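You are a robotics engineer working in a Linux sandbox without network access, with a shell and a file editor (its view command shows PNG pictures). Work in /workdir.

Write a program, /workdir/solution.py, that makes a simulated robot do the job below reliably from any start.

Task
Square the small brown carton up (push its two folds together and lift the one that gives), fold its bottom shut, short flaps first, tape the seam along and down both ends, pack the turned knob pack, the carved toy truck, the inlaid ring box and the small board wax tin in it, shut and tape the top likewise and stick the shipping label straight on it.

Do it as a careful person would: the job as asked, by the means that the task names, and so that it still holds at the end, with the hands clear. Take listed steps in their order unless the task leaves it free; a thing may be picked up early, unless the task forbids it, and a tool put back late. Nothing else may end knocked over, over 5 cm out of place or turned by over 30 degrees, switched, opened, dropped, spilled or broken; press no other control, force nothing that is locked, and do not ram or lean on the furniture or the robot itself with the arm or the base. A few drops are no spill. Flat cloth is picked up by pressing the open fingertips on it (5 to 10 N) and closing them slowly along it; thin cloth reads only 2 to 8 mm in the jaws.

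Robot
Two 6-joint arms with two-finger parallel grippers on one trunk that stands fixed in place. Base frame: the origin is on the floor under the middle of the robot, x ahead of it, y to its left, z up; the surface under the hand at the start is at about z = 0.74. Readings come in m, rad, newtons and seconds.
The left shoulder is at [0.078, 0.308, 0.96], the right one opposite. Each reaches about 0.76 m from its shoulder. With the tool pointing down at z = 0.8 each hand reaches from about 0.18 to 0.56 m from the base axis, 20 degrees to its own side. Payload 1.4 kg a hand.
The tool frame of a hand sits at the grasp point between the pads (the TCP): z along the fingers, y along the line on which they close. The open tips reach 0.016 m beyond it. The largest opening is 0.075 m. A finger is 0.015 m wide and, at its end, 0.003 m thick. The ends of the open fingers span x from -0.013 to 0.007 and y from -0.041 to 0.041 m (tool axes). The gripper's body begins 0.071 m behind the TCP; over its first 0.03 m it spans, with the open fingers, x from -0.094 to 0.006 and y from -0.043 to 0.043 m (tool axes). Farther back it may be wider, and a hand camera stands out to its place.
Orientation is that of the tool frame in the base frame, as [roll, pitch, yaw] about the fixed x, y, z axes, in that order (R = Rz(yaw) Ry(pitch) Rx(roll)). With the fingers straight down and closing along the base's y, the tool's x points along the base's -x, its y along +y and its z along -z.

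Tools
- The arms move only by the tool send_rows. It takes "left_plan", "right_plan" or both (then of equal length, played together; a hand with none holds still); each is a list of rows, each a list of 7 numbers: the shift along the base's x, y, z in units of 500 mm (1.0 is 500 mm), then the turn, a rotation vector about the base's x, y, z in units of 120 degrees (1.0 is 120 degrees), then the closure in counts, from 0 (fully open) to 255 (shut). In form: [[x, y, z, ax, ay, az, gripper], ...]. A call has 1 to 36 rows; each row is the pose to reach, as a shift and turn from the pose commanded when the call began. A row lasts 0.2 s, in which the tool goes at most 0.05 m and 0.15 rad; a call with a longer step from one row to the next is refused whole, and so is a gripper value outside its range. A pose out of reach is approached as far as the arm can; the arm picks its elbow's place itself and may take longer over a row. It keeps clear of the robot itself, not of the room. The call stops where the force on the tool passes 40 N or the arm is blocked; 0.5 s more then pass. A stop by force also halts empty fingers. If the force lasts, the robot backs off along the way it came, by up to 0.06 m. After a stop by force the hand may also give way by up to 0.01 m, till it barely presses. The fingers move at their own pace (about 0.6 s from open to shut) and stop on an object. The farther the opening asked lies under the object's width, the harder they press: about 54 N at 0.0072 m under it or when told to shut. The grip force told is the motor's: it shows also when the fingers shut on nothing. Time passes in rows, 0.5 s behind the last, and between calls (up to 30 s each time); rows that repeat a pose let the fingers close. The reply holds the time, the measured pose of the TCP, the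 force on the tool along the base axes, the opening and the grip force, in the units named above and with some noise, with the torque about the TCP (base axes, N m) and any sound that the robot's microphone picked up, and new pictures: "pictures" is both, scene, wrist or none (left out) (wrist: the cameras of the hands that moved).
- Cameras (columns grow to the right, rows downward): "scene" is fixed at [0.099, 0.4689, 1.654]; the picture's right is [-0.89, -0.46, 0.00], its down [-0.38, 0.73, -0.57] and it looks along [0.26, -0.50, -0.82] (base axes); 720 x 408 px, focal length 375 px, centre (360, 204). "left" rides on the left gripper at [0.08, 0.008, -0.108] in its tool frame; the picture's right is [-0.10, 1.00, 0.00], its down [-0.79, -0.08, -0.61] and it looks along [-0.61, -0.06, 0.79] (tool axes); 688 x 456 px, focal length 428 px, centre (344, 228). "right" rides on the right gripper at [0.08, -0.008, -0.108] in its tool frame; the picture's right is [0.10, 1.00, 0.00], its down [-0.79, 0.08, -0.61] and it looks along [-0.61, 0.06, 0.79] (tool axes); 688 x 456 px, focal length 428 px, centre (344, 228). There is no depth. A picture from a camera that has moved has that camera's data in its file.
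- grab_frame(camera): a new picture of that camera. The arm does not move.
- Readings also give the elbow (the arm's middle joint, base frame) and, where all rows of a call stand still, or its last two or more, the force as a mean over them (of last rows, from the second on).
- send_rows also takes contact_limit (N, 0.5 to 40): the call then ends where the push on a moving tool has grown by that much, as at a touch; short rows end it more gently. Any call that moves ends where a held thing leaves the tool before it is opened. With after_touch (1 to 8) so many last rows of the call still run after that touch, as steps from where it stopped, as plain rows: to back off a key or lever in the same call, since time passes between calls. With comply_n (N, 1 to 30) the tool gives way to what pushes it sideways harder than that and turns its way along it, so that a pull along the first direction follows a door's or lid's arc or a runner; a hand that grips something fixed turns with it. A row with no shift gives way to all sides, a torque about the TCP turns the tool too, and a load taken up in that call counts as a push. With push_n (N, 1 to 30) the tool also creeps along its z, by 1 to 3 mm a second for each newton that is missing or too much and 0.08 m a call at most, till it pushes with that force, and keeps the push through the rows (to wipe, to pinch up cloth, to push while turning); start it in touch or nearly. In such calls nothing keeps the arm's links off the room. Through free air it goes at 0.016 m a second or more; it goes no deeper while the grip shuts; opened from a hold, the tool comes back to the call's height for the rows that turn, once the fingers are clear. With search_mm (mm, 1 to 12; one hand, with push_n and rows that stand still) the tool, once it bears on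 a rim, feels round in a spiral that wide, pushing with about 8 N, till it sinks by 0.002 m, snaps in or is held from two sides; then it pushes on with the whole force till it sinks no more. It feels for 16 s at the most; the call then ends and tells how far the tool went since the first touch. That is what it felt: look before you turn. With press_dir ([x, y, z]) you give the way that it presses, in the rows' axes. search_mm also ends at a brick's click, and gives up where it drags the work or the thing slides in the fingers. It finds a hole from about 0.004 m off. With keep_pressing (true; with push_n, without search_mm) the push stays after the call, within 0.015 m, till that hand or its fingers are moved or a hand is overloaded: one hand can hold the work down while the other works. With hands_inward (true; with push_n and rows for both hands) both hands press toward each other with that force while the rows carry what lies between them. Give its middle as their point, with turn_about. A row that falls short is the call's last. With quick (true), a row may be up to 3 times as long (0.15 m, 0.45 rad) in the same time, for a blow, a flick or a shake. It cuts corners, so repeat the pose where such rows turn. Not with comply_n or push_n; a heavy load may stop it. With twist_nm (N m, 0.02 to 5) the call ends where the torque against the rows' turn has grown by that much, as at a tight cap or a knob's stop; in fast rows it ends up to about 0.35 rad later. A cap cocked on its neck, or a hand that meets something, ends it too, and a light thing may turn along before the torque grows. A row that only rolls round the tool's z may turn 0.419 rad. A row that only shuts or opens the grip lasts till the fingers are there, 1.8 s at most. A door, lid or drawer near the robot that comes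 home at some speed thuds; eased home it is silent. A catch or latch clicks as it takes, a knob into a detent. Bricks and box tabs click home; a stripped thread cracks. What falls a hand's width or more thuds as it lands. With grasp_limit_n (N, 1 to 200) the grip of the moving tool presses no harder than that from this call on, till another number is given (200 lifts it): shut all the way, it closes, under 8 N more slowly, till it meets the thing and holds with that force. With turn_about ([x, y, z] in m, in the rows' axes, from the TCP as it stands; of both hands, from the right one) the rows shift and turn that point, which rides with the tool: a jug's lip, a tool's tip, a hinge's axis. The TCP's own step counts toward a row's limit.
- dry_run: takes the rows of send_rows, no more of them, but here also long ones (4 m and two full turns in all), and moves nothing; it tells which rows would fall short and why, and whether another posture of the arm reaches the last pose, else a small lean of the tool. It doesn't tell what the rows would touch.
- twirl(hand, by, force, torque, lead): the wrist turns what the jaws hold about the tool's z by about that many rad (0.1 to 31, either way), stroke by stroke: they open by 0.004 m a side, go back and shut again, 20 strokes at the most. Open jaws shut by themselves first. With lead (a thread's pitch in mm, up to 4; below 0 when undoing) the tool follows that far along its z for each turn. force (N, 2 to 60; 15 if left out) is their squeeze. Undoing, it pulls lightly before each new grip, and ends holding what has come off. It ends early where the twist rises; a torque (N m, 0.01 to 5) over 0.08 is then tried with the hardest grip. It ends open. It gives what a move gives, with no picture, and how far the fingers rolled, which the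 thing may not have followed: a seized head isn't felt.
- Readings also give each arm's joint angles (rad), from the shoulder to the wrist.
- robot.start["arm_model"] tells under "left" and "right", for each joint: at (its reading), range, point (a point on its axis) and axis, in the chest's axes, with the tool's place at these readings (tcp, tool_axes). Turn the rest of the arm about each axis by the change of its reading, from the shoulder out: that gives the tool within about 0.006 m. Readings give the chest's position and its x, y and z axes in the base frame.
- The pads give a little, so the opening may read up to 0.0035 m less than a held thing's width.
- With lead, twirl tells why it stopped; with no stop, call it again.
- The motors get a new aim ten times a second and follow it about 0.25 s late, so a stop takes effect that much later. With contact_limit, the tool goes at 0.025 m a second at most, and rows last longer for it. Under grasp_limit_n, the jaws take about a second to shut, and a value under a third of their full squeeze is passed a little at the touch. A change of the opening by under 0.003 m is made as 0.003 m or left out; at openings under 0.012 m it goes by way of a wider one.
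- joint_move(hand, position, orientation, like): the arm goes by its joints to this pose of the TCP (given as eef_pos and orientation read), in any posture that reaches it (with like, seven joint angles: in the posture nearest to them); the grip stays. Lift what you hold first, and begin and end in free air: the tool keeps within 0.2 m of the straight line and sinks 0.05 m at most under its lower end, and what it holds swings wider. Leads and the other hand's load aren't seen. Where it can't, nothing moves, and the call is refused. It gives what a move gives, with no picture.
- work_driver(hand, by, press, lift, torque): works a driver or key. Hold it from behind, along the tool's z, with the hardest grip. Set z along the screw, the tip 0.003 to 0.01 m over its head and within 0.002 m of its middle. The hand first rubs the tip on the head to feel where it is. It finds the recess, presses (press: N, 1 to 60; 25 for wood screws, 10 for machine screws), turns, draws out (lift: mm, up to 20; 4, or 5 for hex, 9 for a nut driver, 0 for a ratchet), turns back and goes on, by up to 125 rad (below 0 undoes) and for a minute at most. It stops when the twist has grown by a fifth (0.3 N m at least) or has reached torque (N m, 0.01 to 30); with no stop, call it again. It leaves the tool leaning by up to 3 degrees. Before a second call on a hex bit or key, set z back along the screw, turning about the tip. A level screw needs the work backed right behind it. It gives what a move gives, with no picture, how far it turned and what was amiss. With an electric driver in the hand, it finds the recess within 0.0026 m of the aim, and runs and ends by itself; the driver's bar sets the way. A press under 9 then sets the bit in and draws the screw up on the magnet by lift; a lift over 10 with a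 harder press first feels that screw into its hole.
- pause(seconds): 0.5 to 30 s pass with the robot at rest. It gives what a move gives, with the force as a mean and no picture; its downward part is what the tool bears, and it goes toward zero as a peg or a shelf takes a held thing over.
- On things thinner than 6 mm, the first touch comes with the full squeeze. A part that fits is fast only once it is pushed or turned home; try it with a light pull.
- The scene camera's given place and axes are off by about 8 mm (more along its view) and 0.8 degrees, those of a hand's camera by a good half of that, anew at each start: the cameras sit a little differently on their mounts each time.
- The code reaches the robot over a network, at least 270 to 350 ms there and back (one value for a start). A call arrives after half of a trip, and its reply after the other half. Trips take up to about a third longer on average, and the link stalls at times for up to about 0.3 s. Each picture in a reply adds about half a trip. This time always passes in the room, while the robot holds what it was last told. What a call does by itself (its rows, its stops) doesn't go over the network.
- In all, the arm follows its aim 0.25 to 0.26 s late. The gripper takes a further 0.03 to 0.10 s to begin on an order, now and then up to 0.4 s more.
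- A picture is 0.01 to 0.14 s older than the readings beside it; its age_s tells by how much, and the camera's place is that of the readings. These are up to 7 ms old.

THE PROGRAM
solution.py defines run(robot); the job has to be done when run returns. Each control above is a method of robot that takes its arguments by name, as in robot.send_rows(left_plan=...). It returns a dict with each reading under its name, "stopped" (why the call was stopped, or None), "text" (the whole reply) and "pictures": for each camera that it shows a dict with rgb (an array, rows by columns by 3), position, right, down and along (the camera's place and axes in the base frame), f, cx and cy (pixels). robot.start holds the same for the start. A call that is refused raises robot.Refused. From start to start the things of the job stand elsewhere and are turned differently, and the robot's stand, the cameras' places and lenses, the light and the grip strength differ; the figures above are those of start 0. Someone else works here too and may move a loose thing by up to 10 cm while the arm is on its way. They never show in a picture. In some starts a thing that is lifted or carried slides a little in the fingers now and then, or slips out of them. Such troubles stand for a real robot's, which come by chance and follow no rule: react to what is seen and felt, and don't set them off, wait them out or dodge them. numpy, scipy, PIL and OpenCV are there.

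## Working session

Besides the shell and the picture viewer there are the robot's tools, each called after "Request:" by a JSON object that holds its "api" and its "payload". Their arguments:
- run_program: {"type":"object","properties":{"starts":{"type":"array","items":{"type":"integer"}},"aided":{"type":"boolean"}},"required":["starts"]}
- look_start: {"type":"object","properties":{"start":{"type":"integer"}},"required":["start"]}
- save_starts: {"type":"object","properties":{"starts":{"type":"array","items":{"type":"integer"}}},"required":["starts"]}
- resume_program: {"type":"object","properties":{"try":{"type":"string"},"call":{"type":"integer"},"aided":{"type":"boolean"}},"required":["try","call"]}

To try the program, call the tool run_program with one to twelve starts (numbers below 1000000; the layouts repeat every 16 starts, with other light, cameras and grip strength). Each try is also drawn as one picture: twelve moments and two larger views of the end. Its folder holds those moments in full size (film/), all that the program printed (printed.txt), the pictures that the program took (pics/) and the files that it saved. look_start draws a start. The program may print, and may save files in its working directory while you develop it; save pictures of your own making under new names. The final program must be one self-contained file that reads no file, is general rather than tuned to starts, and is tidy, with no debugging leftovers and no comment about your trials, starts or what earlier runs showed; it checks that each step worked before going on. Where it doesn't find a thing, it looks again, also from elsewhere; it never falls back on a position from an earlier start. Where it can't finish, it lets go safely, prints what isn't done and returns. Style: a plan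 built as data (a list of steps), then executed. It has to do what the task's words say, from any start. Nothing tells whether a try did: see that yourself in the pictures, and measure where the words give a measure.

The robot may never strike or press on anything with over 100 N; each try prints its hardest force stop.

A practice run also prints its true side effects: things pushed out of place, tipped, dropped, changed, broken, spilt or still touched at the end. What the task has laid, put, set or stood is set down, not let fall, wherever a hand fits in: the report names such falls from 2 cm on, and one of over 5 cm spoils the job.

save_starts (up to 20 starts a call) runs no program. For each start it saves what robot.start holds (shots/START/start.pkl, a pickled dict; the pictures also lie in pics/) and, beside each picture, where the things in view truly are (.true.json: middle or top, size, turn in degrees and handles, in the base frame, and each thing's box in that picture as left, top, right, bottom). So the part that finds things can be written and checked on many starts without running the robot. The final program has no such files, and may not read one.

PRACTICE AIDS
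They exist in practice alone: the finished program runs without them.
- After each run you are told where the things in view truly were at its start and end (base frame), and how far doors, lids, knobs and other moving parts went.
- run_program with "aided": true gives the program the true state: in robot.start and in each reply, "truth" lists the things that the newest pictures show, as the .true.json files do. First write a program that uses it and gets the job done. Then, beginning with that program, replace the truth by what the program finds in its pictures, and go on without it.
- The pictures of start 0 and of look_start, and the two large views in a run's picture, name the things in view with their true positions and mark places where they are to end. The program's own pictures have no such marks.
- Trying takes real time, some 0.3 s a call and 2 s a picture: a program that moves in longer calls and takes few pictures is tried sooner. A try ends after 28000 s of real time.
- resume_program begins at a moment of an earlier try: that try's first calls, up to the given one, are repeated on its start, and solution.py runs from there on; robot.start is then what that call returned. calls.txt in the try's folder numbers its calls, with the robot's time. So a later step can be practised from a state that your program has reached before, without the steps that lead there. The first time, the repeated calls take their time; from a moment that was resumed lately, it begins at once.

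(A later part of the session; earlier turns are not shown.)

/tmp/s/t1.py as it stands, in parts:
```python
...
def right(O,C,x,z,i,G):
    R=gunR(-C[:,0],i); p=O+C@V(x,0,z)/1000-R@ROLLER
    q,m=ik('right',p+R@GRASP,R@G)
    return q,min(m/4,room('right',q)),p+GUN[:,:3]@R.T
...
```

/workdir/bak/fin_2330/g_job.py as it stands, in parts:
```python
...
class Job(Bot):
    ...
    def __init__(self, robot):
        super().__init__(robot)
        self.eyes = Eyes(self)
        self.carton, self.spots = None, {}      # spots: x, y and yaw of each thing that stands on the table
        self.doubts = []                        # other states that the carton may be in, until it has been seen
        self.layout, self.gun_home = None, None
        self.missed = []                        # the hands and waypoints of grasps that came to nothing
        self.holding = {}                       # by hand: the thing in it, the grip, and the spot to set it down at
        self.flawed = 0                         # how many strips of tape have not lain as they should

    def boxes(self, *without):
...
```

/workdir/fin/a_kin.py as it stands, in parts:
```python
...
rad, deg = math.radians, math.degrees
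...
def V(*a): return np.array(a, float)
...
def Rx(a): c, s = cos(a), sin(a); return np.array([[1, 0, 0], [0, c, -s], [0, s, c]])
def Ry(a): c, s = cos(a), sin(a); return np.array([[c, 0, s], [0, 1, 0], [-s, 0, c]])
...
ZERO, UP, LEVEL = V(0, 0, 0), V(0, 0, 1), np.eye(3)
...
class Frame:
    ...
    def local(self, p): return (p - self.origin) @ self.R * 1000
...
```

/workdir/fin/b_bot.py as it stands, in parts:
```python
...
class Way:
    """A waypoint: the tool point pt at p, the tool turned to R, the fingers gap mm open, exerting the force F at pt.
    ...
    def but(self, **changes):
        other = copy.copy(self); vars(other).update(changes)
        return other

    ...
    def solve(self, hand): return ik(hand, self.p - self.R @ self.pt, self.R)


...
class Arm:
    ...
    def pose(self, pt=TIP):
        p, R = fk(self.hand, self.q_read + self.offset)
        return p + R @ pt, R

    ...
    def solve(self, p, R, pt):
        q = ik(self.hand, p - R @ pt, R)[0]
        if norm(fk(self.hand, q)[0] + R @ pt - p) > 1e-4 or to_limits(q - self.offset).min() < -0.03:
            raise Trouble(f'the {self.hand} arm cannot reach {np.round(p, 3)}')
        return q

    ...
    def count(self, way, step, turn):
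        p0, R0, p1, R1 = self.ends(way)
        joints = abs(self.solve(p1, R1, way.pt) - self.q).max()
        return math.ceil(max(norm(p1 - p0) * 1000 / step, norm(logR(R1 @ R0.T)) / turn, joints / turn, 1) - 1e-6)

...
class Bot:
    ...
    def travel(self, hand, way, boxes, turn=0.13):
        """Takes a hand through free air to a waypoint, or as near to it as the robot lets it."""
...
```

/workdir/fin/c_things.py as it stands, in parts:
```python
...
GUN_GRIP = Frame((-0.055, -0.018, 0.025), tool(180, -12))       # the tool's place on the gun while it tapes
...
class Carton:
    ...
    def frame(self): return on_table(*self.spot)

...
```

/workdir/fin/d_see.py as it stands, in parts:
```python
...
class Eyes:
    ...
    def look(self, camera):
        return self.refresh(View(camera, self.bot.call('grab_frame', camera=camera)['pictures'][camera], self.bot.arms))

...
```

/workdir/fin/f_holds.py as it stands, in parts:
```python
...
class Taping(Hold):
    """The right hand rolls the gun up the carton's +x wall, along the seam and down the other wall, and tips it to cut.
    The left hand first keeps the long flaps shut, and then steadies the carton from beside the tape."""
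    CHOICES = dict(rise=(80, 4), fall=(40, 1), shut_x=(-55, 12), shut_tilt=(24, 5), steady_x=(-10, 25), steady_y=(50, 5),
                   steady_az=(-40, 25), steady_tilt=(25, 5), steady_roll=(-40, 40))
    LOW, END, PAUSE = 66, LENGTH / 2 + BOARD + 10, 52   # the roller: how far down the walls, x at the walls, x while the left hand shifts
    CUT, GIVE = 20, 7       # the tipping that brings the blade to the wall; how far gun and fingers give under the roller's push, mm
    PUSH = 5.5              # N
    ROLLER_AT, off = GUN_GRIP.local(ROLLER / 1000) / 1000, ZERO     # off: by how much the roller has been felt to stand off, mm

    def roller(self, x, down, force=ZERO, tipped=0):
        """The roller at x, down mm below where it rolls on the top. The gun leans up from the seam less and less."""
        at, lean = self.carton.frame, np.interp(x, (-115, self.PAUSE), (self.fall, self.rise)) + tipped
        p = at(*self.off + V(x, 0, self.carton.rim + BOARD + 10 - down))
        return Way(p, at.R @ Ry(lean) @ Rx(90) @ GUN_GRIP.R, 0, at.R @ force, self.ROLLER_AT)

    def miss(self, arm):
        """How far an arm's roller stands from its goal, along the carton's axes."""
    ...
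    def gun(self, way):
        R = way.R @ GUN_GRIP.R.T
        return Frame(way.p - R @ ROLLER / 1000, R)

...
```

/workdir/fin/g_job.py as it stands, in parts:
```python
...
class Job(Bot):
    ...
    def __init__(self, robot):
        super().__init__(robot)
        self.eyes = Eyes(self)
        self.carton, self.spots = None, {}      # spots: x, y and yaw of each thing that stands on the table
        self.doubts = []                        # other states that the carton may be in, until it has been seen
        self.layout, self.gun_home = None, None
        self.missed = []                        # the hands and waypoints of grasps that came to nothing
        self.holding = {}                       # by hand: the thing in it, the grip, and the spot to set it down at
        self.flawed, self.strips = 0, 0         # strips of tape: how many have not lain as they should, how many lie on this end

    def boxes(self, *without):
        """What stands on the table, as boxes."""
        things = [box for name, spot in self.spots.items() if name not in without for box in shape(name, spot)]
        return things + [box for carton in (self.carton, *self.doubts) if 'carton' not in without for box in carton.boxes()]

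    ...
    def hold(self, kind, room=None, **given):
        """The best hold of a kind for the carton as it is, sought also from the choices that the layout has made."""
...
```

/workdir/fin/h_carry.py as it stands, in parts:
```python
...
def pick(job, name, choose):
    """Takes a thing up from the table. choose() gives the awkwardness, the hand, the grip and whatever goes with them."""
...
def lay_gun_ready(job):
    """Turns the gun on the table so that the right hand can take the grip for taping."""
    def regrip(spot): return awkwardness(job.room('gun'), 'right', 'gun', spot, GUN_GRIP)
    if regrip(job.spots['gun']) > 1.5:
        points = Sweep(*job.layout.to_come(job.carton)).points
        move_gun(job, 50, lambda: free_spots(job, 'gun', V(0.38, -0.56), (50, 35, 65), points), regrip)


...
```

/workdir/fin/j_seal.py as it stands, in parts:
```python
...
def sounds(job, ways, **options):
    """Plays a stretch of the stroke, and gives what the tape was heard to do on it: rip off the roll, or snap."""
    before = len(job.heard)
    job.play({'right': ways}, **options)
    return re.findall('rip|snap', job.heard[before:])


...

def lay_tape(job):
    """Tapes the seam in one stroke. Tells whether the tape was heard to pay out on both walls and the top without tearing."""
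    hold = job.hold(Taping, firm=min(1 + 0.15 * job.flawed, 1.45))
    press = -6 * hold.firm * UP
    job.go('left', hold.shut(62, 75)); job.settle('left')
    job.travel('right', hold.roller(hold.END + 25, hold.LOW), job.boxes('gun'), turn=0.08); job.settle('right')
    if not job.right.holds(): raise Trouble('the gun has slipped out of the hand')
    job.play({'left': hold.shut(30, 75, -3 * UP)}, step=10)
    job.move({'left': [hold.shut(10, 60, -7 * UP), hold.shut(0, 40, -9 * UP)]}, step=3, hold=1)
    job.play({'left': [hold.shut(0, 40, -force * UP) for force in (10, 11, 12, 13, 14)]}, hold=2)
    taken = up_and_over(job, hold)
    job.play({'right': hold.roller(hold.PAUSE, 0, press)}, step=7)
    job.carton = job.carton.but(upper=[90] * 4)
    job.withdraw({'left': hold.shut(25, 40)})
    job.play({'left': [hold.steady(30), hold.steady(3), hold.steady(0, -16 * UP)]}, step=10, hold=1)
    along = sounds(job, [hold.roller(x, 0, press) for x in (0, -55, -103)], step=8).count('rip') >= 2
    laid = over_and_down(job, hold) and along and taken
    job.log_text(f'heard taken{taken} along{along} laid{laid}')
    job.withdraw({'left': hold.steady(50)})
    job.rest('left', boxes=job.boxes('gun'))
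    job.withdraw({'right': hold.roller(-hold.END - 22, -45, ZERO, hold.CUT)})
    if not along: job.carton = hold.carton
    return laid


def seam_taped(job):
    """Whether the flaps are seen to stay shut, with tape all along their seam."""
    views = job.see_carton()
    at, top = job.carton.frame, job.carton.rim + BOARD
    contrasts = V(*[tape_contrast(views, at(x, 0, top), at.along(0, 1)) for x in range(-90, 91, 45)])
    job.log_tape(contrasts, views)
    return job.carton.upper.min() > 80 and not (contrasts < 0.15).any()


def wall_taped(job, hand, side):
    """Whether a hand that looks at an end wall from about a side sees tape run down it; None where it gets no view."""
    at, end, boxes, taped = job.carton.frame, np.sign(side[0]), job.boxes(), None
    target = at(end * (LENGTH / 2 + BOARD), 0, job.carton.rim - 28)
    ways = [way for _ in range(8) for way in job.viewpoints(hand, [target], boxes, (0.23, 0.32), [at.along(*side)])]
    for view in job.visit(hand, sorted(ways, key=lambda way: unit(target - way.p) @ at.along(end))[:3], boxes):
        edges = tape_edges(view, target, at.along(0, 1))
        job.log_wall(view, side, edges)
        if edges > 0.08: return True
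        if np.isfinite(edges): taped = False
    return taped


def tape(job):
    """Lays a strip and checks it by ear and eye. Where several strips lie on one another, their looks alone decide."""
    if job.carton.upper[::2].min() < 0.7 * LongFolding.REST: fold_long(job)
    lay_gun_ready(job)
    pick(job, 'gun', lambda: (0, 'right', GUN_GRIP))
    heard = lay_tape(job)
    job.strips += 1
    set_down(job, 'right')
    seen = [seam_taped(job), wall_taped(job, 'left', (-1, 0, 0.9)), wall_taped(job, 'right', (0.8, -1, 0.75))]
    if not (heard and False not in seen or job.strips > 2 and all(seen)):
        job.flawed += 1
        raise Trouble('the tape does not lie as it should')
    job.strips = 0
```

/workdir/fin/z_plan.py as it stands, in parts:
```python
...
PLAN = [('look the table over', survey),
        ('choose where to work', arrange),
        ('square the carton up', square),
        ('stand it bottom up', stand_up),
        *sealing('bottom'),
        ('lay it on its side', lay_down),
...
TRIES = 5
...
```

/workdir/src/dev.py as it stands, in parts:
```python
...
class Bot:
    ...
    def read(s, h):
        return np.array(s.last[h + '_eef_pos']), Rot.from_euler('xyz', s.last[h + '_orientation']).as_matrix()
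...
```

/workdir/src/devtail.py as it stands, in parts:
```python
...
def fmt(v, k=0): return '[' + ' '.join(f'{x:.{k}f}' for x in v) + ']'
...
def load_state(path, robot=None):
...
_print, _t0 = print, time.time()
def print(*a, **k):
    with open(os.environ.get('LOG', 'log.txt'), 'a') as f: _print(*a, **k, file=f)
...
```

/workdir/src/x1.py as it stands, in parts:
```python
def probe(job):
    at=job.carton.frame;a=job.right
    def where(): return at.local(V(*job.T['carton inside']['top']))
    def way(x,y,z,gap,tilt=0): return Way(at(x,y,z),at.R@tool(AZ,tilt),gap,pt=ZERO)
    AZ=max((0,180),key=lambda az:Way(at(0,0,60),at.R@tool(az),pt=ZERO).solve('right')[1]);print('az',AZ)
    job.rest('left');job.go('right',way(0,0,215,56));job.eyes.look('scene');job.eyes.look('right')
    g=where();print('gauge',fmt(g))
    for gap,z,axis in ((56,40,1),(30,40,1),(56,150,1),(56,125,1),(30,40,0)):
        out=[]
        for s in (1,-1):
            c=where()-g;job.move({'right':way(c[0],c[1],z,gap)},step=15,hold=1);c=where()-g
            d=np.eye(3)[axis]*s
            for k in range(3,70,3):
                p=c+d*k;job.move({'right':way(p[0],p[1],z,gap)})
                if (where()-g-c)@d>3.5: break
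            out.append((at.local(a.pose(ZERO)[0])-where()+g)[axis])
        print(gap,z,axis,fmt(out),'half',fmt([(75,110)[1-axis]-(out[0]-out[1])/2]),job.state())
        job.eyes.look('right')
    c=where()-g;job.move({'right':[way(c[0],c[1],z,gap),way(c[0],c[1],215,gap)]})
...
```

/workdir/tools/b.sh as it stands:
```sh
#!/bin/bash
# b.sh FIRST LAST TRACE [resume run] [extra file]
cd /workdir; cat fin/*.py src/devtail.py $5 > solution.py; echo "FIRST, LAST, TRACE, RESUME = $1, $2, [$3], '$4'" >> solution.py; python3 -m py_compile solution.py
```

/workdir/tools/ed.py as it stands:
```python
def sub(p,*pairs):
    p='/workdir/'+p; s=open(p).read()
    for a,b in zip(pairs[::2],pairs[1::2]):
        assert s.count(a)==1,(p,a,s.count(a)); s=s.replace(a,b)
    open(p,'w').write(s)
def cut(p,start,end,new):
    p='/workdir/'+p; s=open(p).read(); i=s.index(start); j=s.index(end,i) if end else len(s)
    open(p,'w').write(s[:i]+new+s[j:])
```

```bash
cd /workdir && cp -r fin bak/fin_0130 && python3 - <<'E'
exec(open('tools/ed.py').read())
sub('fin/f_holds.py', """    PUSH = 5.5              # N
""", """    PUSH = 5.5              # N
    cant = 0                # by how much the gun leans to the side on the far half of the top
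""", """        return Way(p, at.R @ Ry(lean) @ Rx(90) @ GUN_GRIP.R, 0, at.R @ force, self.ROLLER_AT)
""", """        R = at.R @ Rx(self.cant * (x < self.PAUSE and down < 5)) @ Ry(lean) @ Rx(90)
        return Way(p, R @ GUN_GRIP.R, 0, at.R @ force, self.ROLLER_AT)
""")
s=open('fin/j_seal.py').read(); s=s[s.index('def lay_tape(job):'):s.index('def seam_taped')]
s=s.replace("def lay_tape(job):","def lay_tape2(job, cant=0, force=6, away=0, probe=False):").replace("    press = -6 * hold.firm * UP\n","    press = -6 * UP; hold.cant = cant; hold.steady_y += away; job.h = hold\n")
s=s.replace("    along = sounds(job, [hold.roller(x, 0, press) for x in (0, -55, -103)], step=8).count('rip') >= 2\n","""    along = True
    def truth():
        job.eyes.look('scene'); t = job.T.get('red tape gun'); c = job.T['carton']; g = hold.gun(Way(*job.right.pose(ZERO), pt=ZERO).but(p=job.right.pose(hold.ROLLER_AT)[0]))
        print('   GUN', {k: v for k, v in t.items() if k not in ('box', 'name', 'size')}, 'read tilt', f'{deg(math.acos(g.R[2, 2])):.1f}', fmt(hold.carton.frame.local(V(*t['centre']))), 'q', fmt(job.right.q, 2))
    if probe:
        truth()
        for x in (20, -15, -50, -80, -103): sounds(job, [hold.roller(x, 0, -force * UP)], step=8); truth()
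    else:
        sounds(job, [hold.roller(x, 0, -force * UP) for x in (0, -55, -103)], step=8); truth()
""")
open('/tmp/x.py','w').write(s+'''
def probe(job):
    lay_gun_ready(job); pick(job, 'gun', lambda: (0, 'right', GUN_GRIP))
    for kw in (dict(probe=True), dict(cant=5), dict(cant=-5), dict(away=14), dict(force=11)):
        print('VARIANT', kw)
        print('RESULT', kw, lay_tape2(job, **kw))
        job.travel('right', job.h.roller(job.h.END + 25, job.h.LOW), job.boxes('gun'), turn=0.08)
PLAN[15] = ('probe', probe); TRIES = 1
''')
E
bash tools/b.sh 15 15 "15" 108_start201 /tmp/x.py && grep -n "class Way" -A16 fin/*.py | cut -c1-170 && grep -n "    def pose" -A6 fin/b_bot.py && grep -n "    def look" -A8 fin/d_see.py && grep -n "^583\|^584" runs/108_start201/calls.txt && grep -h "red tape gun" -A12 shots/0/pics/*scene.true.json | tr -d ' \n' | cut -c1-300; python3 - <<'E'
exec(open('/workdir/tools/L.py').read())
job=load_state('/workdir/runs/108_start201/s15.pkl'); job.log_hold=lambda h:None; hold=job.hold(Taping,firm=1,cant=5); hold.steady_y+=14
g = hold.gun(Way(*job.right.pose(ZERO), pt=ZERO).but(p=job.right.pose(hold.ROLLER_AT)[0])); _print(g.R[2,2], job.n, hold.steady_y, hold.roller(0,0).solve('right'), hold.gun(hold.roller(0,0)).R[:,2]@job.carton.frame.R)
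E
```

```text
fin/b_bot.py:3:class Way:
fin/b_bot.py-4-    """A waypoint: the tool point pt at p, the tool turned to R, the fingers gap mm open, exerting the force F at pt.
fin/b_bot.py-5-
fin/b_bot.py-6-    None keeps what is. With joints, the way there is straight in joint angles rather than in space.
fin/b_bot.py-7-    """
fin/b_bot.py-8-
fin/b_bot.py-9-    def __init__(self, p=None, R=None, gap=None, F=ZERO, pt=TIP, joints=False):
fin/b_bot.py-10-        self.p, self.R, self.gap, self.F, self.pt, self.joints = p, R, gap, V(*F), pt, joints
fin/b_bot.py-11-
fin/b_bot.py-12-    def but(self, **changes):
fin/b_bot.py-13-        other = copy.copy(self); vars(other).update(changes)
fin/b_bot.py-14-        return other
fin/b_bot.py-15-
fin/b_bot.py-16-    def back(self, mm, up=0):
fin/b_bot.py-17-        """The same, drawn back along the tool and raised, without force."""
fin/b_bot.py-18-        return self.but(p=self.p + (UP * up - self.R[:, 2] * mm) / 1000, F=ZERO)
fin/b_bot.py-19-
56:    def pose(self, pt=TIP):
57-        p, R = fk(self.hand, self.q_read + self.offset)
58-        return p + R @ pt, R
59-
60-    def goal(self, pt=TIP):
61-        p, R = fk(self.hand, self.q)
62-        return Way(p + R @ pt, R, pt=pt)
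232:    def look(self, camera):
233-        return self.refresh(View(camera, self.bot.call('grab_frame', camera=camera)['pictures'][camera], self.bot.arms))
234-
235-    def calibrate(self, views, spot, reaches):
236-        """Finds joint offsets and camera mounts from views of the flat carton and of the fingertips.
237-
238-        Gives the carton, and the share of its outline that fits in the views of the hand for which it fits worse.
239-        """
240-        for camera in self.mounts:
583:583 1508.5 s grab_frame
584:584 1513.9 s send_rows
0.8104937716041363 583 66.9068201001726 (array([ 0.33504992, -0.58388817,  2.59239432, -0.31124783,  1.03890529,
       -0.42369882]), np.float64(0.46160567849804)) [ 3.67400482e-17 -9.96194698e-01 -8.71557427e-02]
```

```bash
cd /workdir && sed -i "s/; c = job.T\['carton'\]//; s/t = job.T.get('red tape gun')/t = job.T.pop('red tape gun', {'centre': (0, 0, 0)})/" /tmp/x.py && bash tools/b.sh 15 15 "15" 108_start201 /tmp/x.py
```

```text
(no output)
```

Request:
{"api": "resume_program", "payload": {"try": "108_start201", "call": 583, "aided": true}}

```text
start 201: the program ran to its end; ended at 1957 s after 171 calls; force stops 0; side effects: gp gun is still touched; picture: runs/109_start201/film.png
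truly, at the start (base frame, m): small brown carton middle [0.464, -0.133, 0.742], turned -95.0 degrees; turned knob pack middle [0.32, 0.332, 0.758], turned -18.0 degrees; small brown carton inside top [0.419, -0.129, 0.818], turned -95.0 degrees; carved toy truck middle [0.323, 0.158, 0.759], turned -51.0 degrees; inlaid ring box middle [0.426, 0.146, 0.759], turned -104.0 degrees; small board wax tin middle [0.573, 0.263, 0.755], turned -50.0 degrees; shipping label middle [0.575, 0.106, 0.815], turned -115.0 degrees; small brown carton left bottom flap middle [0.382, -0.091, 0.748], turned to 0.0 degrees (shut 90.0, open 0.0); small brown carton front bottom flap middle [0.375, -0.125, 0.742], turned to 0.0 degrees (shut 90.0, open 0.0); small brown carton left wall middle [0.467, -0.098, 0.748], turned to 2.0 degrees (shut 90.0, open 0.0); small brown carton back bottom flap middle [0.362, -0.274, 0.751], turned to 0.0 degrees (shut 90.0, open 0.0); small brown carton left top flap middle [0.552, -0.106, 0.748], turned to 0.0 degrees (shut 90.0, open 0.0); small brown carton back wall middle [0.45, -0.283, 0.751], turned to 178.0 degrees (shut 90.0, open 0.0); small brown carton front top flap middle [0.552, -0.141, 0.742], turned to 0.0 degrees (shut 90.0, open 0.0); label feeder middle [0.599, 0.095, 0.777], turned -115.0 degrees; small brown carton back top flap middle [0.538, -0.291, 0.751], turned to 0.0 degrees (shut 90.0, open 0.0)
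truly, at the end (base frame, m): small brown carton middle [0.459, -0.07, 0.792], turned -38.0 degrees; turned knob pack middle [0.418, -0.097, 0.764], turned -36.0 degrees; carved toy truck middle [0.388, -0.142, 0.764], turned 144.0 degrees; inlaid ring box middle [0.424, -0.115, 0.8], turned 54.0 degrees; small board wax tin middle [0.471, -0.159, 0.762], turned -158.0 degrees; shipping label middle [0.575, 0.106, 0.815], turned -115.0 degrees; red tape gun middle [0.548, -0.263, 0.94], turned -52.0 degrees; small brown carton right top flap middle [0.47, -0.178, 0.839], turned to 90.0 degrees (shut 90.0, open 0.0); small brown carton back top flap middle [0.391, -0.164, 0.843], turned to 90.2 degrees (shut 90.0, open 0.0); small brown carton front top flap middle [0.435, -0.1, 0.843], turned to 90.3 degrees (shut 90.0, open 0.0); small brown carton back wall middle [0.367, -0.194, 0.792], turned to 91.8 degrees (shut 90.0, open 0.0); small brown carton left top flap middle [0.356, -0.086, 0.839], turned to 90.0 degrees (shut 90.0, open 0.0); small brown carton front bottom flap middle [0.435, -0.1, 0.742], turned to 90.0 degrees (shut 90.0, open 0.0); carton leaflet middle [0.815, -0.155, 0.873], turned -90.0 degrees; small brown carton left wall middle [0.325, -0.063, 0.792], turned to 88.2 degrees (shut 90.0, open 0.0); small brown carton left bottom flap middle [0.356, -0.086, 0.745], turned to 89.7 degrees (shut 90.0, open 0.0)
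truly, parts that move: small brown carton left bottom flap turns from 90 (shut) to 0 (open) degrees: 0 at the start, 0 to 157.1 on the way, 89.7 at the end; small brown carton front bottom flap turns from 90 (shut) to 0 (open) degrees: 0 at the start, -1.8 to 90.4 on the way, 90 at the end; small brown carton left wall turns from 90 (shut) to 0 (open) degrees: 2 at the start, 2 to 135 on the way, 88.2 at the end; small brown carton back bottom flap turns from 90 (shut) to 0 (open) degrees: 0 at the start, -9.4 to 90.5 on the way, 90 at the end; small brown carton left top flap turns from 90 (shut) to 0 (open) degrees: 0 at the start, 0 to 135.1 on the way, 90 at the end; small brown carton back wall turns from 90 (shut) to 0 (open) degrees: 178 at the start, 45 to 178 on the way, 91.8 at the end; small brown carton front top flap turns from 90 (shut) to 0 (open) degrees: 0 at the start, -9.8 to 90.3 on the way, 90.3 at the end; small brown carton back top flap turns from 90 (shut) to 0 (open) degrees: 0 at the start, -0.4 to 90.4 on the way, 90.2 at the end
done
```

```bash
cd /workdir && cp bak/solution_2220.py solution.py; d=$(ls -d runs/109*); grep -E "VARIANT|RESULT|GUN|FAILED|TROUBLE|r\[(-?[0-9]?[0-9]|-1[0-9][0-9]) " $d/log.txt | sed -E "s/ (bt|ft|lt|lW|rt|bb|fb)=[-0-9]+//g; s/ c\[[^]]*\][-0-9\/]*//" | cut -c1-200
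```

```text
VARIANT {'probe': True}
#615 r[76 -7 106] F[1 1 -6] g22 l[-67 -2 105] F[-0 0 -16] g40  heard: rip
#616 r[54 -9 106] F[-0 1 -5] g22  heard: rip
   GUN {'centre': [0.471, -0.206, 1.002], 'yaw': -45.0, 'tilt': 89, 'foot_top_z': [0.843, 1.16], 'handles': [[0.452, -0.19, 1.093]]} read tilt 88.5 [98 -16 262] q [0.03 -0.14 2.17 -0.14 0.71 -0.37]
#620 r[23 -10 106] F[0 0 -6] g22  heard: rip
   GUN {'centre': [0.429, -0.174, 1.006], 'yaw': -42.0, 'tilt': 89, 'foot_top_z': [0.841, 1.17], 'handles': [[0.4, -0.15, 1.093]]} read tilt 88.2 [46 -15 266] q [0.21 -0.36 2.36 -0.17 0.91 -0.42]
#622 r[-13 -11 106] F[-0 -1 -4] g22  heard: rip
   GUN {'centre': [0.38, -0.138, 1.006], 'yaw': -40.0, 'tilt': 89, 'foot_top_z': [0.84, 1.173], 'handles': [[0.34, -0.105, 1.086]]} read tilt 88.3 [-15 -14 266] q [0.50 -0.55 2.51 -0.19 1.22 -0.49]
#624 r[-47 -11 106] F[-0 -0 -4] g22  heard: rip
   GUN {'centre': [0.333, -0.1, 1.003], 'yaw': -40.0, 'tilt': 88, 'foot_top_z': [0.839, 1.167], 'handles': [[0.284, -0.059, 1.073]]} read tilt 87.9 [-76 -11 263] q [0.88 -0.64 2.62 -0.23 1.61 -0.56]
#626 r[-74 -11 106] F[-1 -1 -4] g22  heard: rip
   GUN {'centre': [0.296, -0.07, 0.997], 'yaw': -40.0, 'tilt': 88, 'foot_top_z': [0.839, 1.155], 'handles': [[0.238, -0.023, 1.056]]} read tilt 87.7 [-123 -9 257] q [1.21 -0.58 2.67 -0.34 1.96 -0.63]
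#628 r[-94 -11 106] F[-1 -0 -4] g22  heard: rip
   GUN {'centre': [0.267, -0.047, 0.99], 'yaw': -39.0, 'tilt': 88, 'foot_top_z': [0.839, 1.141], 'handles': [[0.204, 0.003, 1.041]]} read tilt 87.8 [-160 -7 250] q [1.42 -0.46 2.68 -0.47 2.19 -0.69]
#630 r[-132 -0 79] F[0 1 1] g22 
#631 r[-113 -3 81] F[5 -0 0] g22 l[-32 49 100] F[-3 1 -16]  heard: rip
#632 r[-114 -3 46] F[5 0 -0] g22 heard: rip, snap, rip
#633 r[-121 2 50] F[6 1 -1] g22  heard: snap, rip, snap
#634 r[-143 -2 43] F[-0 -1 1] g22 l[-29 50 103] F[-0 1 -16] 
#637 r[-142 -1 156] F[0 0 -0] g22 
RESULT {'probe': True} True
VARIANT {'cant': 5}
#652 r[77 -7 107] F[1 1 -7] g22 l[-75 -2 105] F[2 1 -17] g40  heard: rip, rip
#653 r[57 -8 107] F[-0 1 -6] g22  heard: rip
#656 r[-90 -12 107] F[-3 -3 -1] g22  heard: rip, snap
   GUN {'centre': [0.261, -0.06, 0.989], 'yaw': -35.0, 'tilt': 92, 'foot_top_z': [0.839, 1.14], 'handles': [[0.196, -0.013, 1.039]]} read tilt 92.5 [-157 -21 249] q [1.46 -0.50 2.80 -0.65 2.24 -0.74]
#658 r[-128 -1 79] F[1 1 -0] g22  heard: rip
#659 r[-112 -5 83] F[6 1 -0] g22 l[-29 50 101] F[-4 1 -15]  heard: rip
#660 r[-112 -2 47] F[4 -1 1] g22  heard: rip
#661 r[-119 4 50] F[5 -2 2] g22  heard: snap, rip, snap, rip, snap
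#662 r[-139 -4 42] F[-1 -2 3] g22 l[-26 52 103] F[-1 0 -16] 
#665 r[-138 -1 157] F[-1 -3 3] g22 
RESULT {'cant': 5} False
VARIANT {'cant': -5}
#679 r[77 -6 107] F[1 1 -7] g22 l[-78 -1 105] F[2 1 -17] g40  heard: rip
#680 r[53 -9 107] F[0 1 -6] g22
#683 r[-96 -11 107] F[0 1 -5] g22  heard: snap
   GUN {'centre': [0.273, -0.039, 0.991], 'yaw': -44.0, 'tilt': 83, 'foot_top_z': [0.837, 1.144], 'handles': [[0.213, 0.015, 1.042]]} read tilt 83.3 [-160 3 251] q [1.38 -0.40 2.57 -0.32 2.14 -0.66]
#685 r[-127 -1 81] F[-1 -1 2] g22 
#686 r[-111 -4 86] F[7 2 -2] g22 l[-31 49 102] F[-3 1 -16] heard: rip
#687 r[-112 -2 49] F[5 0 -0] g22  heard: rip
#688 r[-119 4 51] F[5 -1 1] g22  heard: snap
#689 r[-141 -1 46] F[1 1 -1] g22 l[-29 50 103] F[-0 1 -16] 
#692 r[-139 -2 156] F[-0 -0 1] g22 
RESULT {'cant': -5} False
VARIANT {'away': 14}
#707 r[75 -7 107] F[1 0 -6] g22 l[-76 -1 105] F[2 1 -17] g40 
#708 r[54 -9 107] F[0 1 -5] g22
#711 r[-95 -9 106] F[-1 -1 -4] g22  heard: snap
   GUN {'centre': [0.268, -0.048, 0.99], 'yaw': -40.0, 'tilt': 88, 'foot_top_z': [0.839, 1.142], 'handles': [[0.206, 0.003, 1.042]]} read tilt 88.2 [-159 -7 250] q [1.42 -0.46 2.68 -0.47 2.19 -0.70]
#713 r[-129 -0 79] F[0 0 1] g22 
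#714 r[-112 -4 82] F[5 0 -0] g22 l[-31 65 101] F[-3 0 -16] 
#715 r[-113 -1 48] F[4 -1 1] g22 
#716 r[-119 2 50] F[6 1 -0] g22 
#717 r[-121 4 52] F[6 1 -1] g22 
#718 r[-124 10 56] F[6 -0 -1] g22 
#719 r[-140 -4 41] F[-1 -2 3] g22 l[-28 65 102] F[-0 1 -16] 
#722 r[-140 -1 155] F[-1 -2 3] g22 
RESULT {'away': 14} False
VARIANT {'force': 11}
#738 r[77 -7 107] F[1 1 -6] g22 l[-77 -1 105] F[2 0 -17] g40 
#739 r[55 -9 107] F[-0 1 -6] g22 
#742 r[-91 -11 105] F[-1 -1 -9] g22 
   GUN {'centre': [0.269, -0.053, 0.989], 'yaw': -41.0, 'tilt': 88, 'foot_top_z': [0.838, 1.14], 'handles': [[0.208, 0.0, 1.04]]} read tilt 88.2 [-155 -11 249] q [1.42 -0.46 2.68 -0.47 2.19 -0.69]
#744 r[-130 -0 78] F[0 0 1] g22 
#745 r[-112 -2 80] F[4 -2 1] g22 l[-32 49 102] F[-3 1 -16] 
#746 r[-113 -1 48] F[4 -1 1] g22 
#747 r[-119 4 49] F[6 0 -1] g22 
#748 r[-122 7 52] F[6 1 -2] g22 
#749 r[-125 10 56] F[7 0 -1] g22 
#750 r[-140 -5 40] F[-0 -0 2] g22 l[-29 51 103] F[-0 1 -16] 
#753 r[-140 -1 155] F[-0 -2 2] g22 
RESULT {'force': 11} False
```

```bash
cd /workdir && cp bak/fin_0130/f_holds.py fin/ && python3 - <<'E'
exec(open('tools/ed.py').read())
sub('fin/j_seal.py', """    along = sounds(job, [hold.roller(x, 0, press) for x in (0, -55, -103)], step=8).count('rip') >= 2
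""", """    along = sum('rip' in sounds(job, hold.roller(x, 0, press), step=8) for x in hold.STAGES) >= 2
""", "if edges > 0.08:", "if edges > 0.07:",
'''    """Lays a strip and checks it by ear and eye. Where several strips lie on one another, their looks alone decide."""
''', '''    """Lays a strip, and checks it by ear and by eye."""
''', "    job.strips += 1\n", "", "    job.strips = 0\n", "",
"    if not (heard and False not in seen or job.strips > 2 and all(seen)):", "    if not heard or False in seen:")
sub('fin/f_holds.py', """    PUSH = 5.5              # N
""", """    PUSH = 5.5              # N
    STAGES = (20, -15, -50, -80, -103)      # x at which the roller halts on the top, so that the arm keeps it down
""")
sub('fin/g_job.py', """        self.flawed, self.strips = 0, 0         # strips of tape: how many have not lain as they should, how many lie on this end
""", """        self.flawed = 0                         # how many strips of tape have not lain as they should
""")
E
echo "TRIES = 1" > /tmp/x.py; bash tools/b.sh 15 15 "15" 108_start201 /tmp/x.py
```

```text
(no output)
```

Request:
{"api": "resume_program", "payload": {"try": "108_start201", "call": 583}}

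```text
start 201: the program ran to its end; ended at 1697 s after 70 calls; force stops 0; side effects: none; picture: runs/110_start201/film.png
truly, at the start (base frame, m): small brown carton middle [0.464, -0.133, 0.742], turned -95.0 degrees; turned knob pack middle [0.32, 0.332, 0.758], turned -18.0 degrees; small brown carton inside top [0.419, -0.129, 0.818], turned -95.0 degrees; carved toy truck middle [0.323, 0.158, 0.759], turned -51.0 degrees; inlaid ring box middle [0.426, 0.146, 0.759], turned -104.0 degrees; small board wax tin middle [0.573, 0.263, 0.755], turned -50.0 degrees; shipping label middle [0.575, 0.106, 0.815], turned -115.0 degrees; small brown carton left bottom flap middle [0.382, -0.091, 0.748], turned to 0.0 degrees (shut 90.0, open 0.0); small brown carton front bottom flap middle [0.375, -0.125, 0.742], turned to 0.0 degrees (shut 90.0, open 0.0); small brown carton left wall middle [0.467, -0.098, 0.748], turned to 2.0 degrees (shut 90.0, open 0.0); small brown carton back bottom flap middle [0.362, -0.274, 0.751], turned to 0.0 degrees (shut 90.0, open 0.0); small brown carton left top flap middle [0.552, -0.106, 0.748], turned to 0.0 degrees (shut 90.0, open 0.0); small brown carton back wall middle [0.45, -0.283, 0.751], turned to 178.0 degrees (shut 90.0, open 0.0); small brown carton front top flap middle [0.552, -0.141, 0.742], turned to 0.0 degrees (shut 90.0, open 0.0); label feeder middle [0.599, 0.095, 0.777], turned -115.0 degrees; small brown carton back top flap middle [0.538, -0.291, 0.751], turned to 0.0 degrees (shut 90.0, open 0.0)
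truly, at the end (base frame, m): small brown carton middle [0.449, -0.081, 0.792], turned -38.0 degrees; shipping label middle [0.575, 0.106, 0.815], turned -115.0 degrees; small brown carton right top flap middle [0.461, -0.189, 0.839], turned to 90.0 degrees (shut 90.0, open 0.0); small brown carton right wall middle [0.492, -0.212, 0.792], turned to 88.2 degrees (shut 90.0, open 0.0); small brown carton back top flap middle [0.381, -0.175, 0.843], turned to 90.2 degrees (shut 90.0, open 0.0); small brown carton left wall middle [0.315, -0.075, 0.792], turned to 88.2 degrees (shut 90.0, open 0.0); small brown carton left top flap middle [0.346, -0.097, 0.839], turned to 90.0 degrees (shut 90.0, open 0.0); small brown carton front top flap middle [0.425, -0.111, 0.843], turned to 90.3 degrees (shut 90.0, open 0.0); small brown carton back wall middle [0.358, -0.205, 0.792], turned to 91.8 degrees (shut 90.0, open 0.0); small brown carton right bottom flap middle [0.461, -0.189, 0.745], turned to 89.7 degrees (shut 90.0, open 0.0); small brown carton left bottom flap middle [0.346, -0.097, 0.745], turned to 89.7 degrees (shut 90.0, open 0.0); red tape gun middle [0.372, -0.578, 0.769], turned 52.0 degrees; carton leaflet middle [0.815, -0.155, 0.873], turned -90.0 degrees; label feeder middle [0.599, 0.095, 0.777], turned -115.0 degrees
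truly, parts that move: small brown carton left bottom flap turns from 90 (shut) to 0 (open) degrees: 0 at the start, 0 to 89.7 on the way, 89.7 at the end; small brown carton front bottom flap turns from 90 (shut) to 0 (open) degrees: 0 at the start, 0 to 90.1 on the way, 90 at the end; small brown carton left wall turns from 90 (shut) to 0 (open) degrees: 2 at the start, 2 to 88.2 on the way, 88.2 at the end; small brown carton back bottom flap turns from 90 (shut) to 0 (open) degrees: 0 at the start, 0 to 90 on the way, 90 at the end; small brown carton left top flap turns from 90 (shut) to 0 (open) degrees: 0 at the start, 0 to 90.1 on the way, 90 at the end; small brown carton back wall turns from 90 (shut) to 0 (open) degrees: 178 at the start, 91.8 to 178 on the way, 91.8 at the end; small brown carton front top flap turns from 90 (shut) to 0 (open) degrees: 0 at the start, 0 to 90.3 on the way, 90.3 at the end; small brown carton back top flap turns from 90 (shut) to 0 (open) degrees: 0 at the start, 0 to 90.3 on the way, 90.2 at the end
done
```

```bash
cd /workdir && python3 tools/clean.py; d=$(ls -d runs/110*); grep -E "heard|wall|tape|FAILED|TROUBLE|r\[(-?[0-9]?[0-9]|-1[0-9][0-9]) " $d/log.txt | cut -c1-110; python3 -m py_compile solution.py && diff bak/solution_2220.py solution.py
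```

```text
2646 lines, longest 140 ; over 140: 0
#610 r[122 1 52] F[-5 -0 -0] g22 l[-65 2 106] F[3 -0 -16] g39  heard: rip
#611 r[122 1 81] F[-5 -1 0] g22  heard: rip
#614 r[116 1 102] F[-4 0 -1] g22  heard: rip
#615 r[75 -7 107] F[1 1 -6] g22 l[-67 -0 105] F[-0 0 -16] g39  heard: rip
#616 r[54 -8 107] F[-0 1 -6] g22  heard: rip
#619 r[23 -10 106] F[0 1 -6] g22  heard: rip
#620 r[-14 -11 106] F[-0 -0 -5] g22  heard: rip
#621 r[-49 -10 106] F[-0 -1 -3] g22  heard: rip
#622 r[-75 -10 105] F[-1 -1 -3] g22  heard: rip
#623 r[-95 -11 106] F[-1 -0 -4] g22  heard: rip
#624 r[-132 0 78] F[0 0 1] g22 
#625 r[-113 -3 82] F[4 -1 1] g22 l[-31 49 102] F[-3 1 -16]  heard: rip
#626 r[-114 -2 45] F[5 -1 0] g22  heard: rip, snap, rip
#627 r[-120 3 50] F[6 2 -2] g22  heard: snap, rip, snap
#628 r[-141 -4 42] F[-0 -0 1] g22 l[-29 50 102] F[-1 1 -16] 
  heard takenTrue alongTrue laidTrue
#631 r[-141 -1 156] F[-0 -0 1] g22 
  tape [0.65 0.68 0.68 0.71 0.70] 
  wall-1 #651 facing0.82 edges0.27
  wall+1 #653 facing0.35 edges0.14
15 tape the top #653 cpu9 real152 m181 
1096a1097,1105
> def tape_edges(view, at, across):
>     """How sharply the colour changes to both sides of a place on a wall, as at the edges of tape; nan where it is not seen."""
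>     X = at + (np.arange(-8, 9)[:, None, None] * UP + np.arange(-50, 51)[:, None] * across) / 1000
>     colours = np.array([np.convolve(laid_on(view, field, X).mean(0), np.ones(3) / 3, 'valid')
>                         for field in (view.strength, np.log(view.light))])
>     steps = norm(colours[:, 6:] - colours[:, :-6], axis=0)
>     return np.min([steps[:38].max(), steps[-38:].max()])
> 
> 
1370a1380
>     STAGES = (20, -15, -50, -80, -103)      # x at which the roller halts on the top, so that the arm keeps it down
1619c1629
<             fine = []
---
>             fine, lowest = [], 0.6 if side is None else 0.81 * unit(side)[2]
1624c1634
<                 ordinary = slant[2] > 0.6 and abs(q[4] - math.pi / 2) < 0.9 and margin > 0.2 and chain(hand, q)[2][3:, 0].min() > 0.14
---
>                 ordinary = slant[2] > lowest and abs(q[4] - math.pi / 2) < 0.9 and margin > 0.2 and chain(hand, q)[2][3:, 0].min() > 0.14
1635,1637c1645,1647
<     def tour(self, hand, targets, boxes, reach=(0.27, 0.42), sides=()):
<         """Takes a hand's picture of each target that it can get a view of."""
<         for way in self.viewpoints(hand, targets, boxes, reach, sides):
---
>     def visit(self, hand, ways, boxes):
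>         """Takes a hand's picture from each viewpoint that it can get to."""
>         for way in ways:
1641a1652,1655
>     def tour(self, hand, targets, boxes, reach=(0.27, 0.42), sides=()):
>         """Takes a hand's picture of each target that it can get a view of."""
>         return self.visit(hand, self.viewpoints(hand, targets, boxes, reach, sides), boxes)
> 
2336c2350
<     along = sounds(job, [hold.roller(x, 0, press) for x in (0, -55, -103)], step=8).count('rip') >= 2
---
>     along = sum('rip' in sounds(job, hold.roller(x, 0, press), step=8) for x in hold.STAGES) >= 2
2345c2359
< def tape_seen(job):
---
> def seam_taped(job):
2352a2367,2378
> def wall_taped(job, hand, side):
>     """Whether a hand that looks at an end wall from about a side sees tape run down it; None where it gets no view."""
>     at, end, boxes, taped = job.carton.frame, np.sign(side[0]), job.boxes(), None
>     target = at(end * (LENGTH / 2 + BOARD), 0, job.carton.rim - 28)
>     ways = [way for _ in range(8) for way in job.viewpoints(hand, [target], boxes, (0.23, 0.32), [at.along(*side)])]
>     for view in job.visit(hand, sorted(ways, key=lambda way: unit(target - way.p) @ at.along(end))[:3], boxes):
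>         edges = tape_edges(view, target, at.along(0, 1))
>         if edges > 0.07: return True
>         if np.isfinite(edges): taped = False
>     return taped
> 
> 
2353a2380
>     """Lays a strip, and checks it by ear and by eye."""
2357c2384
<     laid = lay_tape(job)
---
>     heard = lay_tape(job)
2359c2386,2387
<     if not (tape_seen(job) and laid):
---
>     seen = [seam_taped(job), wall_taped(job, 'left', (-1, 0, 0.9)), wall_taped(job, 'right', (0.8, -1, 0.75))]
>     if not heard or False in seen:
```

```bash
cd /workdir && cp -r fin bak/fin_0200 && cp solution.py bak/solution_0200.py && grep -c "log_\|open(" solution.py
```

```text
0
```

Request:
{"api": "run_program", "payload": {"starts": [226,233,239]}}

```text
start 226: the program ran to its end; ended at 1578 s after 616 calls; force stops 0; side effects: none; picture: runs/111_start226/film.png
truly, at the start (base frame, m): turned knob pack middle [0.403, 0.207, 0.758], turned 122.0 degrees; small brown carton inside top [0.483, -0.236, 0.818], turned -116.0 degrees; carved toy truck middle [0.49, 0.038, 0.759], turned -88.0 degrees; inlaid ring box middle [0.458, -0.061, 0.759], turned 90.0 degrees; small board wax tin middle [0.343, -0.04, 0.755], turned 71.0 degrees; shipping label middle [0.638, 0.081, 0.815], turned -111.0 degrees; small brown carton front bottom flap middle [0.443, -0.217, 0.742], turned to 0.0 degrees (shut 90.0, open 0.0); small brown carton left bottom flap middle [0.462, -0.187, 0.748], turned to 0.0 degrees (shut 90.0, open 0.0); small brown carton back bottom flap middle [0.378, -0.352, 0.751], turned to 0.0 degrees (shut 90.0, open 0.0); small brown carton right bottom flap middle [0.366, -0.385, 0.744], turned to -0.0 degrees (shut 90.0, open 0.0); small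 brown carton left wall middle [0.538, -0.224, 0.748], turned to 2.0 degrees (shut 90.0, open 0.0); small brown carton back wall middle [0.458, -0.39, 0.751], turned to 178.0 degrees (shut 90.0, open 0.0); small brown carton left top flap middle [0.615, -0.26, 0.748], turned to 0.0 degrees (shut 90.0, open 0.0); small brown carton front top flap middle [0.603, -0.294, 0.742], turned to 0.0 degrees (shut 90.0, open 0.0)
truly, at the end (base frame, m): small brown carton middle [0.346, -0.159, 0.866], turned -41.0 degrees; turned knob pack middle [0.403, 0.207, 0.758], turned 122.0 degrees; small brown carton inside top [0.396, -0.101, 0.911], turned -41.0 degrees; carved toy truck middle [0.49, 0.09, 0.759], turned 4.0 degrees; inlaid ring box middle [0.512, 0.175, 0.759], turned 94.0 degrees; small board wax tin middle [0.376, 0.096, 0.755], turned 121.0 degrees; shipping label middle [0.638, 0.081, 0.815], turned -111.0 degrees; small brown carton left bottom flap middle [0.342, -0.056, 0.909], turned to 95.6 degrees (shut 90.0, open 0.0); small brown carton front bottom flap middle [0.371, -0.13, 0.917], turned to 90.4 degrees (shut 90.0, open 0.0); small brown carton back bottom flap middle [0.426, -0.076, 0.917], turned to 90.4 degrees (shut 90.0, open 0.0); small brown carton left wall middle [0.314, -0.03, 0.866], turned to 87.5 degrees (shut 90.0, open 0.0); small brown carton back wall middle [0.451, -0.047, 0.866], turned to 92.5 degrees (shut 90.0, open 0.0); small brown carton right bottom flap middle [0.456, -0.15, 0.912], turned to 91.7 degrees (shut 90.0, open 0.0); small brown carton left top flap middle [0.314, -0.03, 0.782], turned to 0.0 degrees (shut 90.0, open 0.0); small brown carton right wall middle [0.483, -0.176, 0.866], turned to 87.5 degrees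 (shut 90.0, open 0.0); small brown carton back top flap middle [0.451, -0.047, 0.778], turned to 0.4 degrees (shut 90.0, open 0.0)
truly, parts that move: small brown carton front bottom flap turns from 90 (shut) to 0 (open) degrees: 0 at the start, -2.4 to 90.5 on the way, 90.4 at the end; small brown carton left bottom flap turns from 90 (shut) to 0 (open) degrees: 0 at the start, 0 to 159 on the way, 95.6 at the end; small brown carton back bottom flap turns from 90 (shut) to 0 (open) degrees: 0 at the start, -10.2 to 90.4 on the way, 90.4 at the end; small brown carton right bottom flap turns from 90 (shut) to 0 (open) degrees: -0 at the start, -0 to 152 on the way, 91.7 at the end; small brown carton left wall turns from 90 (shut) to 0 (open) degrees: 2 at the start, 2 to 135 on the way, 87.5 at the end; small brown carton back wall turns from 90 (shut) to 0 (open) degrees: 178 at the start, 45 to 178 on the way, 92.5 at the end; small brown carton left top flap turns from 90 (shut) to 0 (open) degrees: 0 at the start, 0 to 0 on the way, 0 at the end; small brown carton front top flap turns from 90 (shut) to 0 (open) degrees: 0 at the start, -1.1 to 1.3 on the way, 1 at the end
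Could not tape the bottom: the tape does not lie as it should. Not done: tape the bottom; lay it on its side; stand it on its bottom; pack the knob pack; pack the toy truck; pack the ring box; pack the wax tin; fold the short top flaps; fold the long top flaps; tape the top; make way to the label; stick the label on; press the label down; put the tape gun back; take the hands clear

start 233: the program ran to its end; ended at 2690 s after 1075 calls; force stops 0; side effects: none; picture: runs/111_start233/film.png
truly, at the start (base frame, m): small brown carton middle [0.464, -0.133, 0.742], turned -95.0 degrees; turned knob pack middle [0.32, 0.332, 0.758], turned -18.0 degrees; small brown carton inside top [0.419, -0.129, 0.818], turned -95.0 degrees; carved toy truck middle [0.323, 0.158, 0.759], turned -51.0 degrees; inlaid ring box middle [0.426, 0.146, 0.759], turned -104.0 degrees; small board wax tin middle [0.573, 0.262, 0.755], turned -50.0 degrees; shipping label middle [0.575, 0.106, 0.815], turned -115.0 degrees; small brown carton left bottom flap middle [0.382, -0.091, 0.748], turned to 0.0 degrees (shut 90.0, open 0.0); small brown carton front bottom flap middle [0.375, -0.125, 0.742], turned to 0.0 degrees (shut 90.0, open 0.0); small brown carton left wall middle [0.467, -0.098, 0.748], turned to 2.0 degrees (shut 90.0, open 0.0); small brown carton back bottom flap middle [0.361, -0.275, 0.751], turned to 0.0 degrees (shut 90.0, open 0.0); small brown carton left top flap middle [0.552, -0.106, 0.748], turned to 0.0 degrees (shut 90.0, open 0.0); small brown carton back wall middle [0.45, -0.283, 0.751], turned to 178.0 degrees (shut 90.0, open 0.0); small brown carton front top flap middle [0.552, -0.142, 0.742], turned to 0.0 degrees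 (shut 90.0, open 0.0); small brown carton back top flap middle [0.538, -0.291, 0.751], turned to 0.0 degrees (shut 90.0, open 0.0); label feeder middle [0.599, 0.095, 0.777], turned -115.0 degrees
truly, at the end (base frame, m): small brown carton middle [0.474, -0.06, 0.792], turned -43.0 degrees; shipping label middle [0.421, -0.118, 0.845], turned -133.0 degrees; red tape gun middle [0.473, -0.515, 0.769], turned 1.0 degrees; small brown carton back wall middle [0.374, -0.177, 0.792], turned to 92.4 degrees (shut 90.0, open 0.0); small brown carton back top flap middle [0.4, -0.149, 0.843], turned to 90.2 degrees (shut 90.0, open 0.0); small brown carton right top flap middle [0.477, -0.17, 0.839], turned to 90.0 degrees (shut 90.0, open 0.0); small brown carton right wall middle [0.505, -0.195, 0.792], turned to 87.6 degrees (shut 90.0, open 0.0); small brown carton left top flap middle [0.371, -0.067, 0.838], turned to 91.2 degrees (shut 90.0, open 0.0); small brown carton front top flap middle [0.448, -0.088, 0.843], turned to 90.3 degrees (shut 90.0, open 0.0)
truly, parts that move: small brown carton left bottom flap turns from 90 (shut) to 0 (open) degrees: 0 at the start, 0 to 156.9 on the way, 89.7 at the end; small brown carton front bottom flap turns from 90 (shut) to 0 (open) degrees: 0 at the start, -2.1 to 90.4 on the way, 90 at the end; small brown carton left wall turns from 90 (shut) to 0 (open) degrees: 2 at the start, 2 to 135 on the way, 87.6 at the end; small brown carton back bottom flap turns from 90 (shut) to 0 (open) degrees: 0 at the start, -9.9 to 90.4 on the way, 90 at the end; small brown carton left top flap turns from 90 (shut) to 0 (open) degrees: 0 at the start, 0 to 151.5 on the way, 91.2 at the end; small brown carton back wall turns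 from 90 (shut) to 0 (open) degrees: 178 at the start, 45 to 178 on the way, 92.4 at the end; small brown carton front top flap turns from 90 (shut) to 0 (open) degrees: 0 at the start, -10.4 to 90.4 on the way, 90.3 at the end; small brown carton back top flap turns from 90 (shut) to 0 (open) degrees: 0 at the start, -0.9 to 90.4 on the way, 90.2 at the end
The carton is packed, taped and labelled.

start 239: the program ran to its end; ended at 2429 s after 983 calls; force stops 0; side effects: none; picture: runs/111_start239/film.png
truly, at the start (base frame, m): small brown carton middle [0.437, -0.09, 0.742], turned -100.0 degrees; turned knob pack middle [0.485, 0.25, 0.758], turned -161.0 degrees; small brown carton inside top [0.393, -0.082, 0.818], turned -100.0 degrees; carved toy truck middle [0.359, 0.179, 0.759], turned 120.0 degrees; inlaid ring box middle [0.45, 0.107, 0.759], turned -100.0 degrees; small board wax tin middle [0.312, 0.304, 0.755], turned 66.0 degrees; shipping label middle [0.597, 0.14, 0.815], turned -103.0 degrees; small brown carton front bottom flap middle [0.35, -0.075, 0.742], turned to 0.0 degrees (shut 90.0, open 0.0); small brown carton left bottom flap middle [0.359, -0.041, 0.748], turned to 0.0 degrees (shut 90.0, open 0.0); small brown carton back bottom flap middle [0.324, -0.222, 0.751], turned to 0.0 degrees (shut 90.0, open 0.0); small brown carton left wall middle [0.443, -0.055, 0.748], turned to 2.0 degrees (shut 90.0, open 0.0); small brown carton back wall middle [0.412, -0.237, 0.751], turned to 178.0 degrees (shut 90.0, open 0.0); small brown carton left top flap middle [0.527, -0.069, 0.748], turned to 0.0 degrees (shut 90.0, open 0.0); small brown carton front top flap middle [0.525, -0.105, 0.742], turned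 to 0.0 degrees (shut 90.0, open 0.0); small brown carton back top flap middle [0.499, -0.252, 0.751], turned to 0.0 degrees (shut 90.0, open 0.0); label feeder middle [0.622, 0.134, 0.777], turned -103.0 degrees
truly, at the end (base frame, m): small brown carton middle [0.481, -0.033, 0.792], turned -43.0 degrees; shipping label middle [0.429, -0.085, 0.845], turned -133.0 degrees; red tape gun middle [0.508, -0.473, 0.769], turned -22.0 degrees; small brown carton back wall middle [0.377, -0.147, 0.792], turned to 91.0 degrees (shut 90.0, open 0.0); small brown carton back top flap middle [0.404, -0.119, 0.843], turned to 90.2 degrees (shut 90.0, open 0.0); small brown carton right top flap middle [0.483, -0.141, 0.839], turned to 90.0 degrees (shut 90.0, open 0.0); small brown carton right wall middle [0.511, -0.167, 0.792], turned to 89.0 degrees (shut 90.0, open 0.0); small brown carton left top flap middle [0.376, -0.039, 0.839], turned to 90.5 degrees (shut 90.0, open 0.0); small brown carton front top flap middle [0.455, -0.061, 0.843], turned to 90.3 degrees (shut 90.0, open 0.0)
truly, parts that move: small brown carton front bottom flap turns from 90 (shut) to 0 (open) degrees: 0 at the start, -1.9 to 90.5 on the way, 90 at the end; small brown carton left bottom flap turns from 90 (shut) to 0 (open) degrees: 0 at the start, 0 to 153.2 on the way, 89.7 at the end; small brown carton back bottom flap turns from 90 (shut) to 0 (open) degrees: 0 at the start, -10.1 to 90.5 on the way, 90 at the end; small brown carton left wall turns from 90 (shut) to 0 (open) degrees: 2 at the start, 2 to 135 on the way, 89 at the end; small brown carton back wall turns from 90 (shut) to 0 (open) degrees: 178 at the start, 45 to 178 on the way, 91 at the end; small brown carton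 left top flap turns from 90 (shut) to 0 (open) degrees: 0 at the start, -0.1 to 150.1 on the way, 90.5 at the end; small brown carton front top flap turns from 90 (shut) to 0 (open) degrees: 0 at the start, -10.3 to 90.4 on the way, 90.3 at the end; small brown carton back top flap turns from 90 (shut) to 0 (open) degrees: 0 at the start, 0 to 90.4 on the way, 90.2 at the end
The carton is packed, taped and labelled.
```

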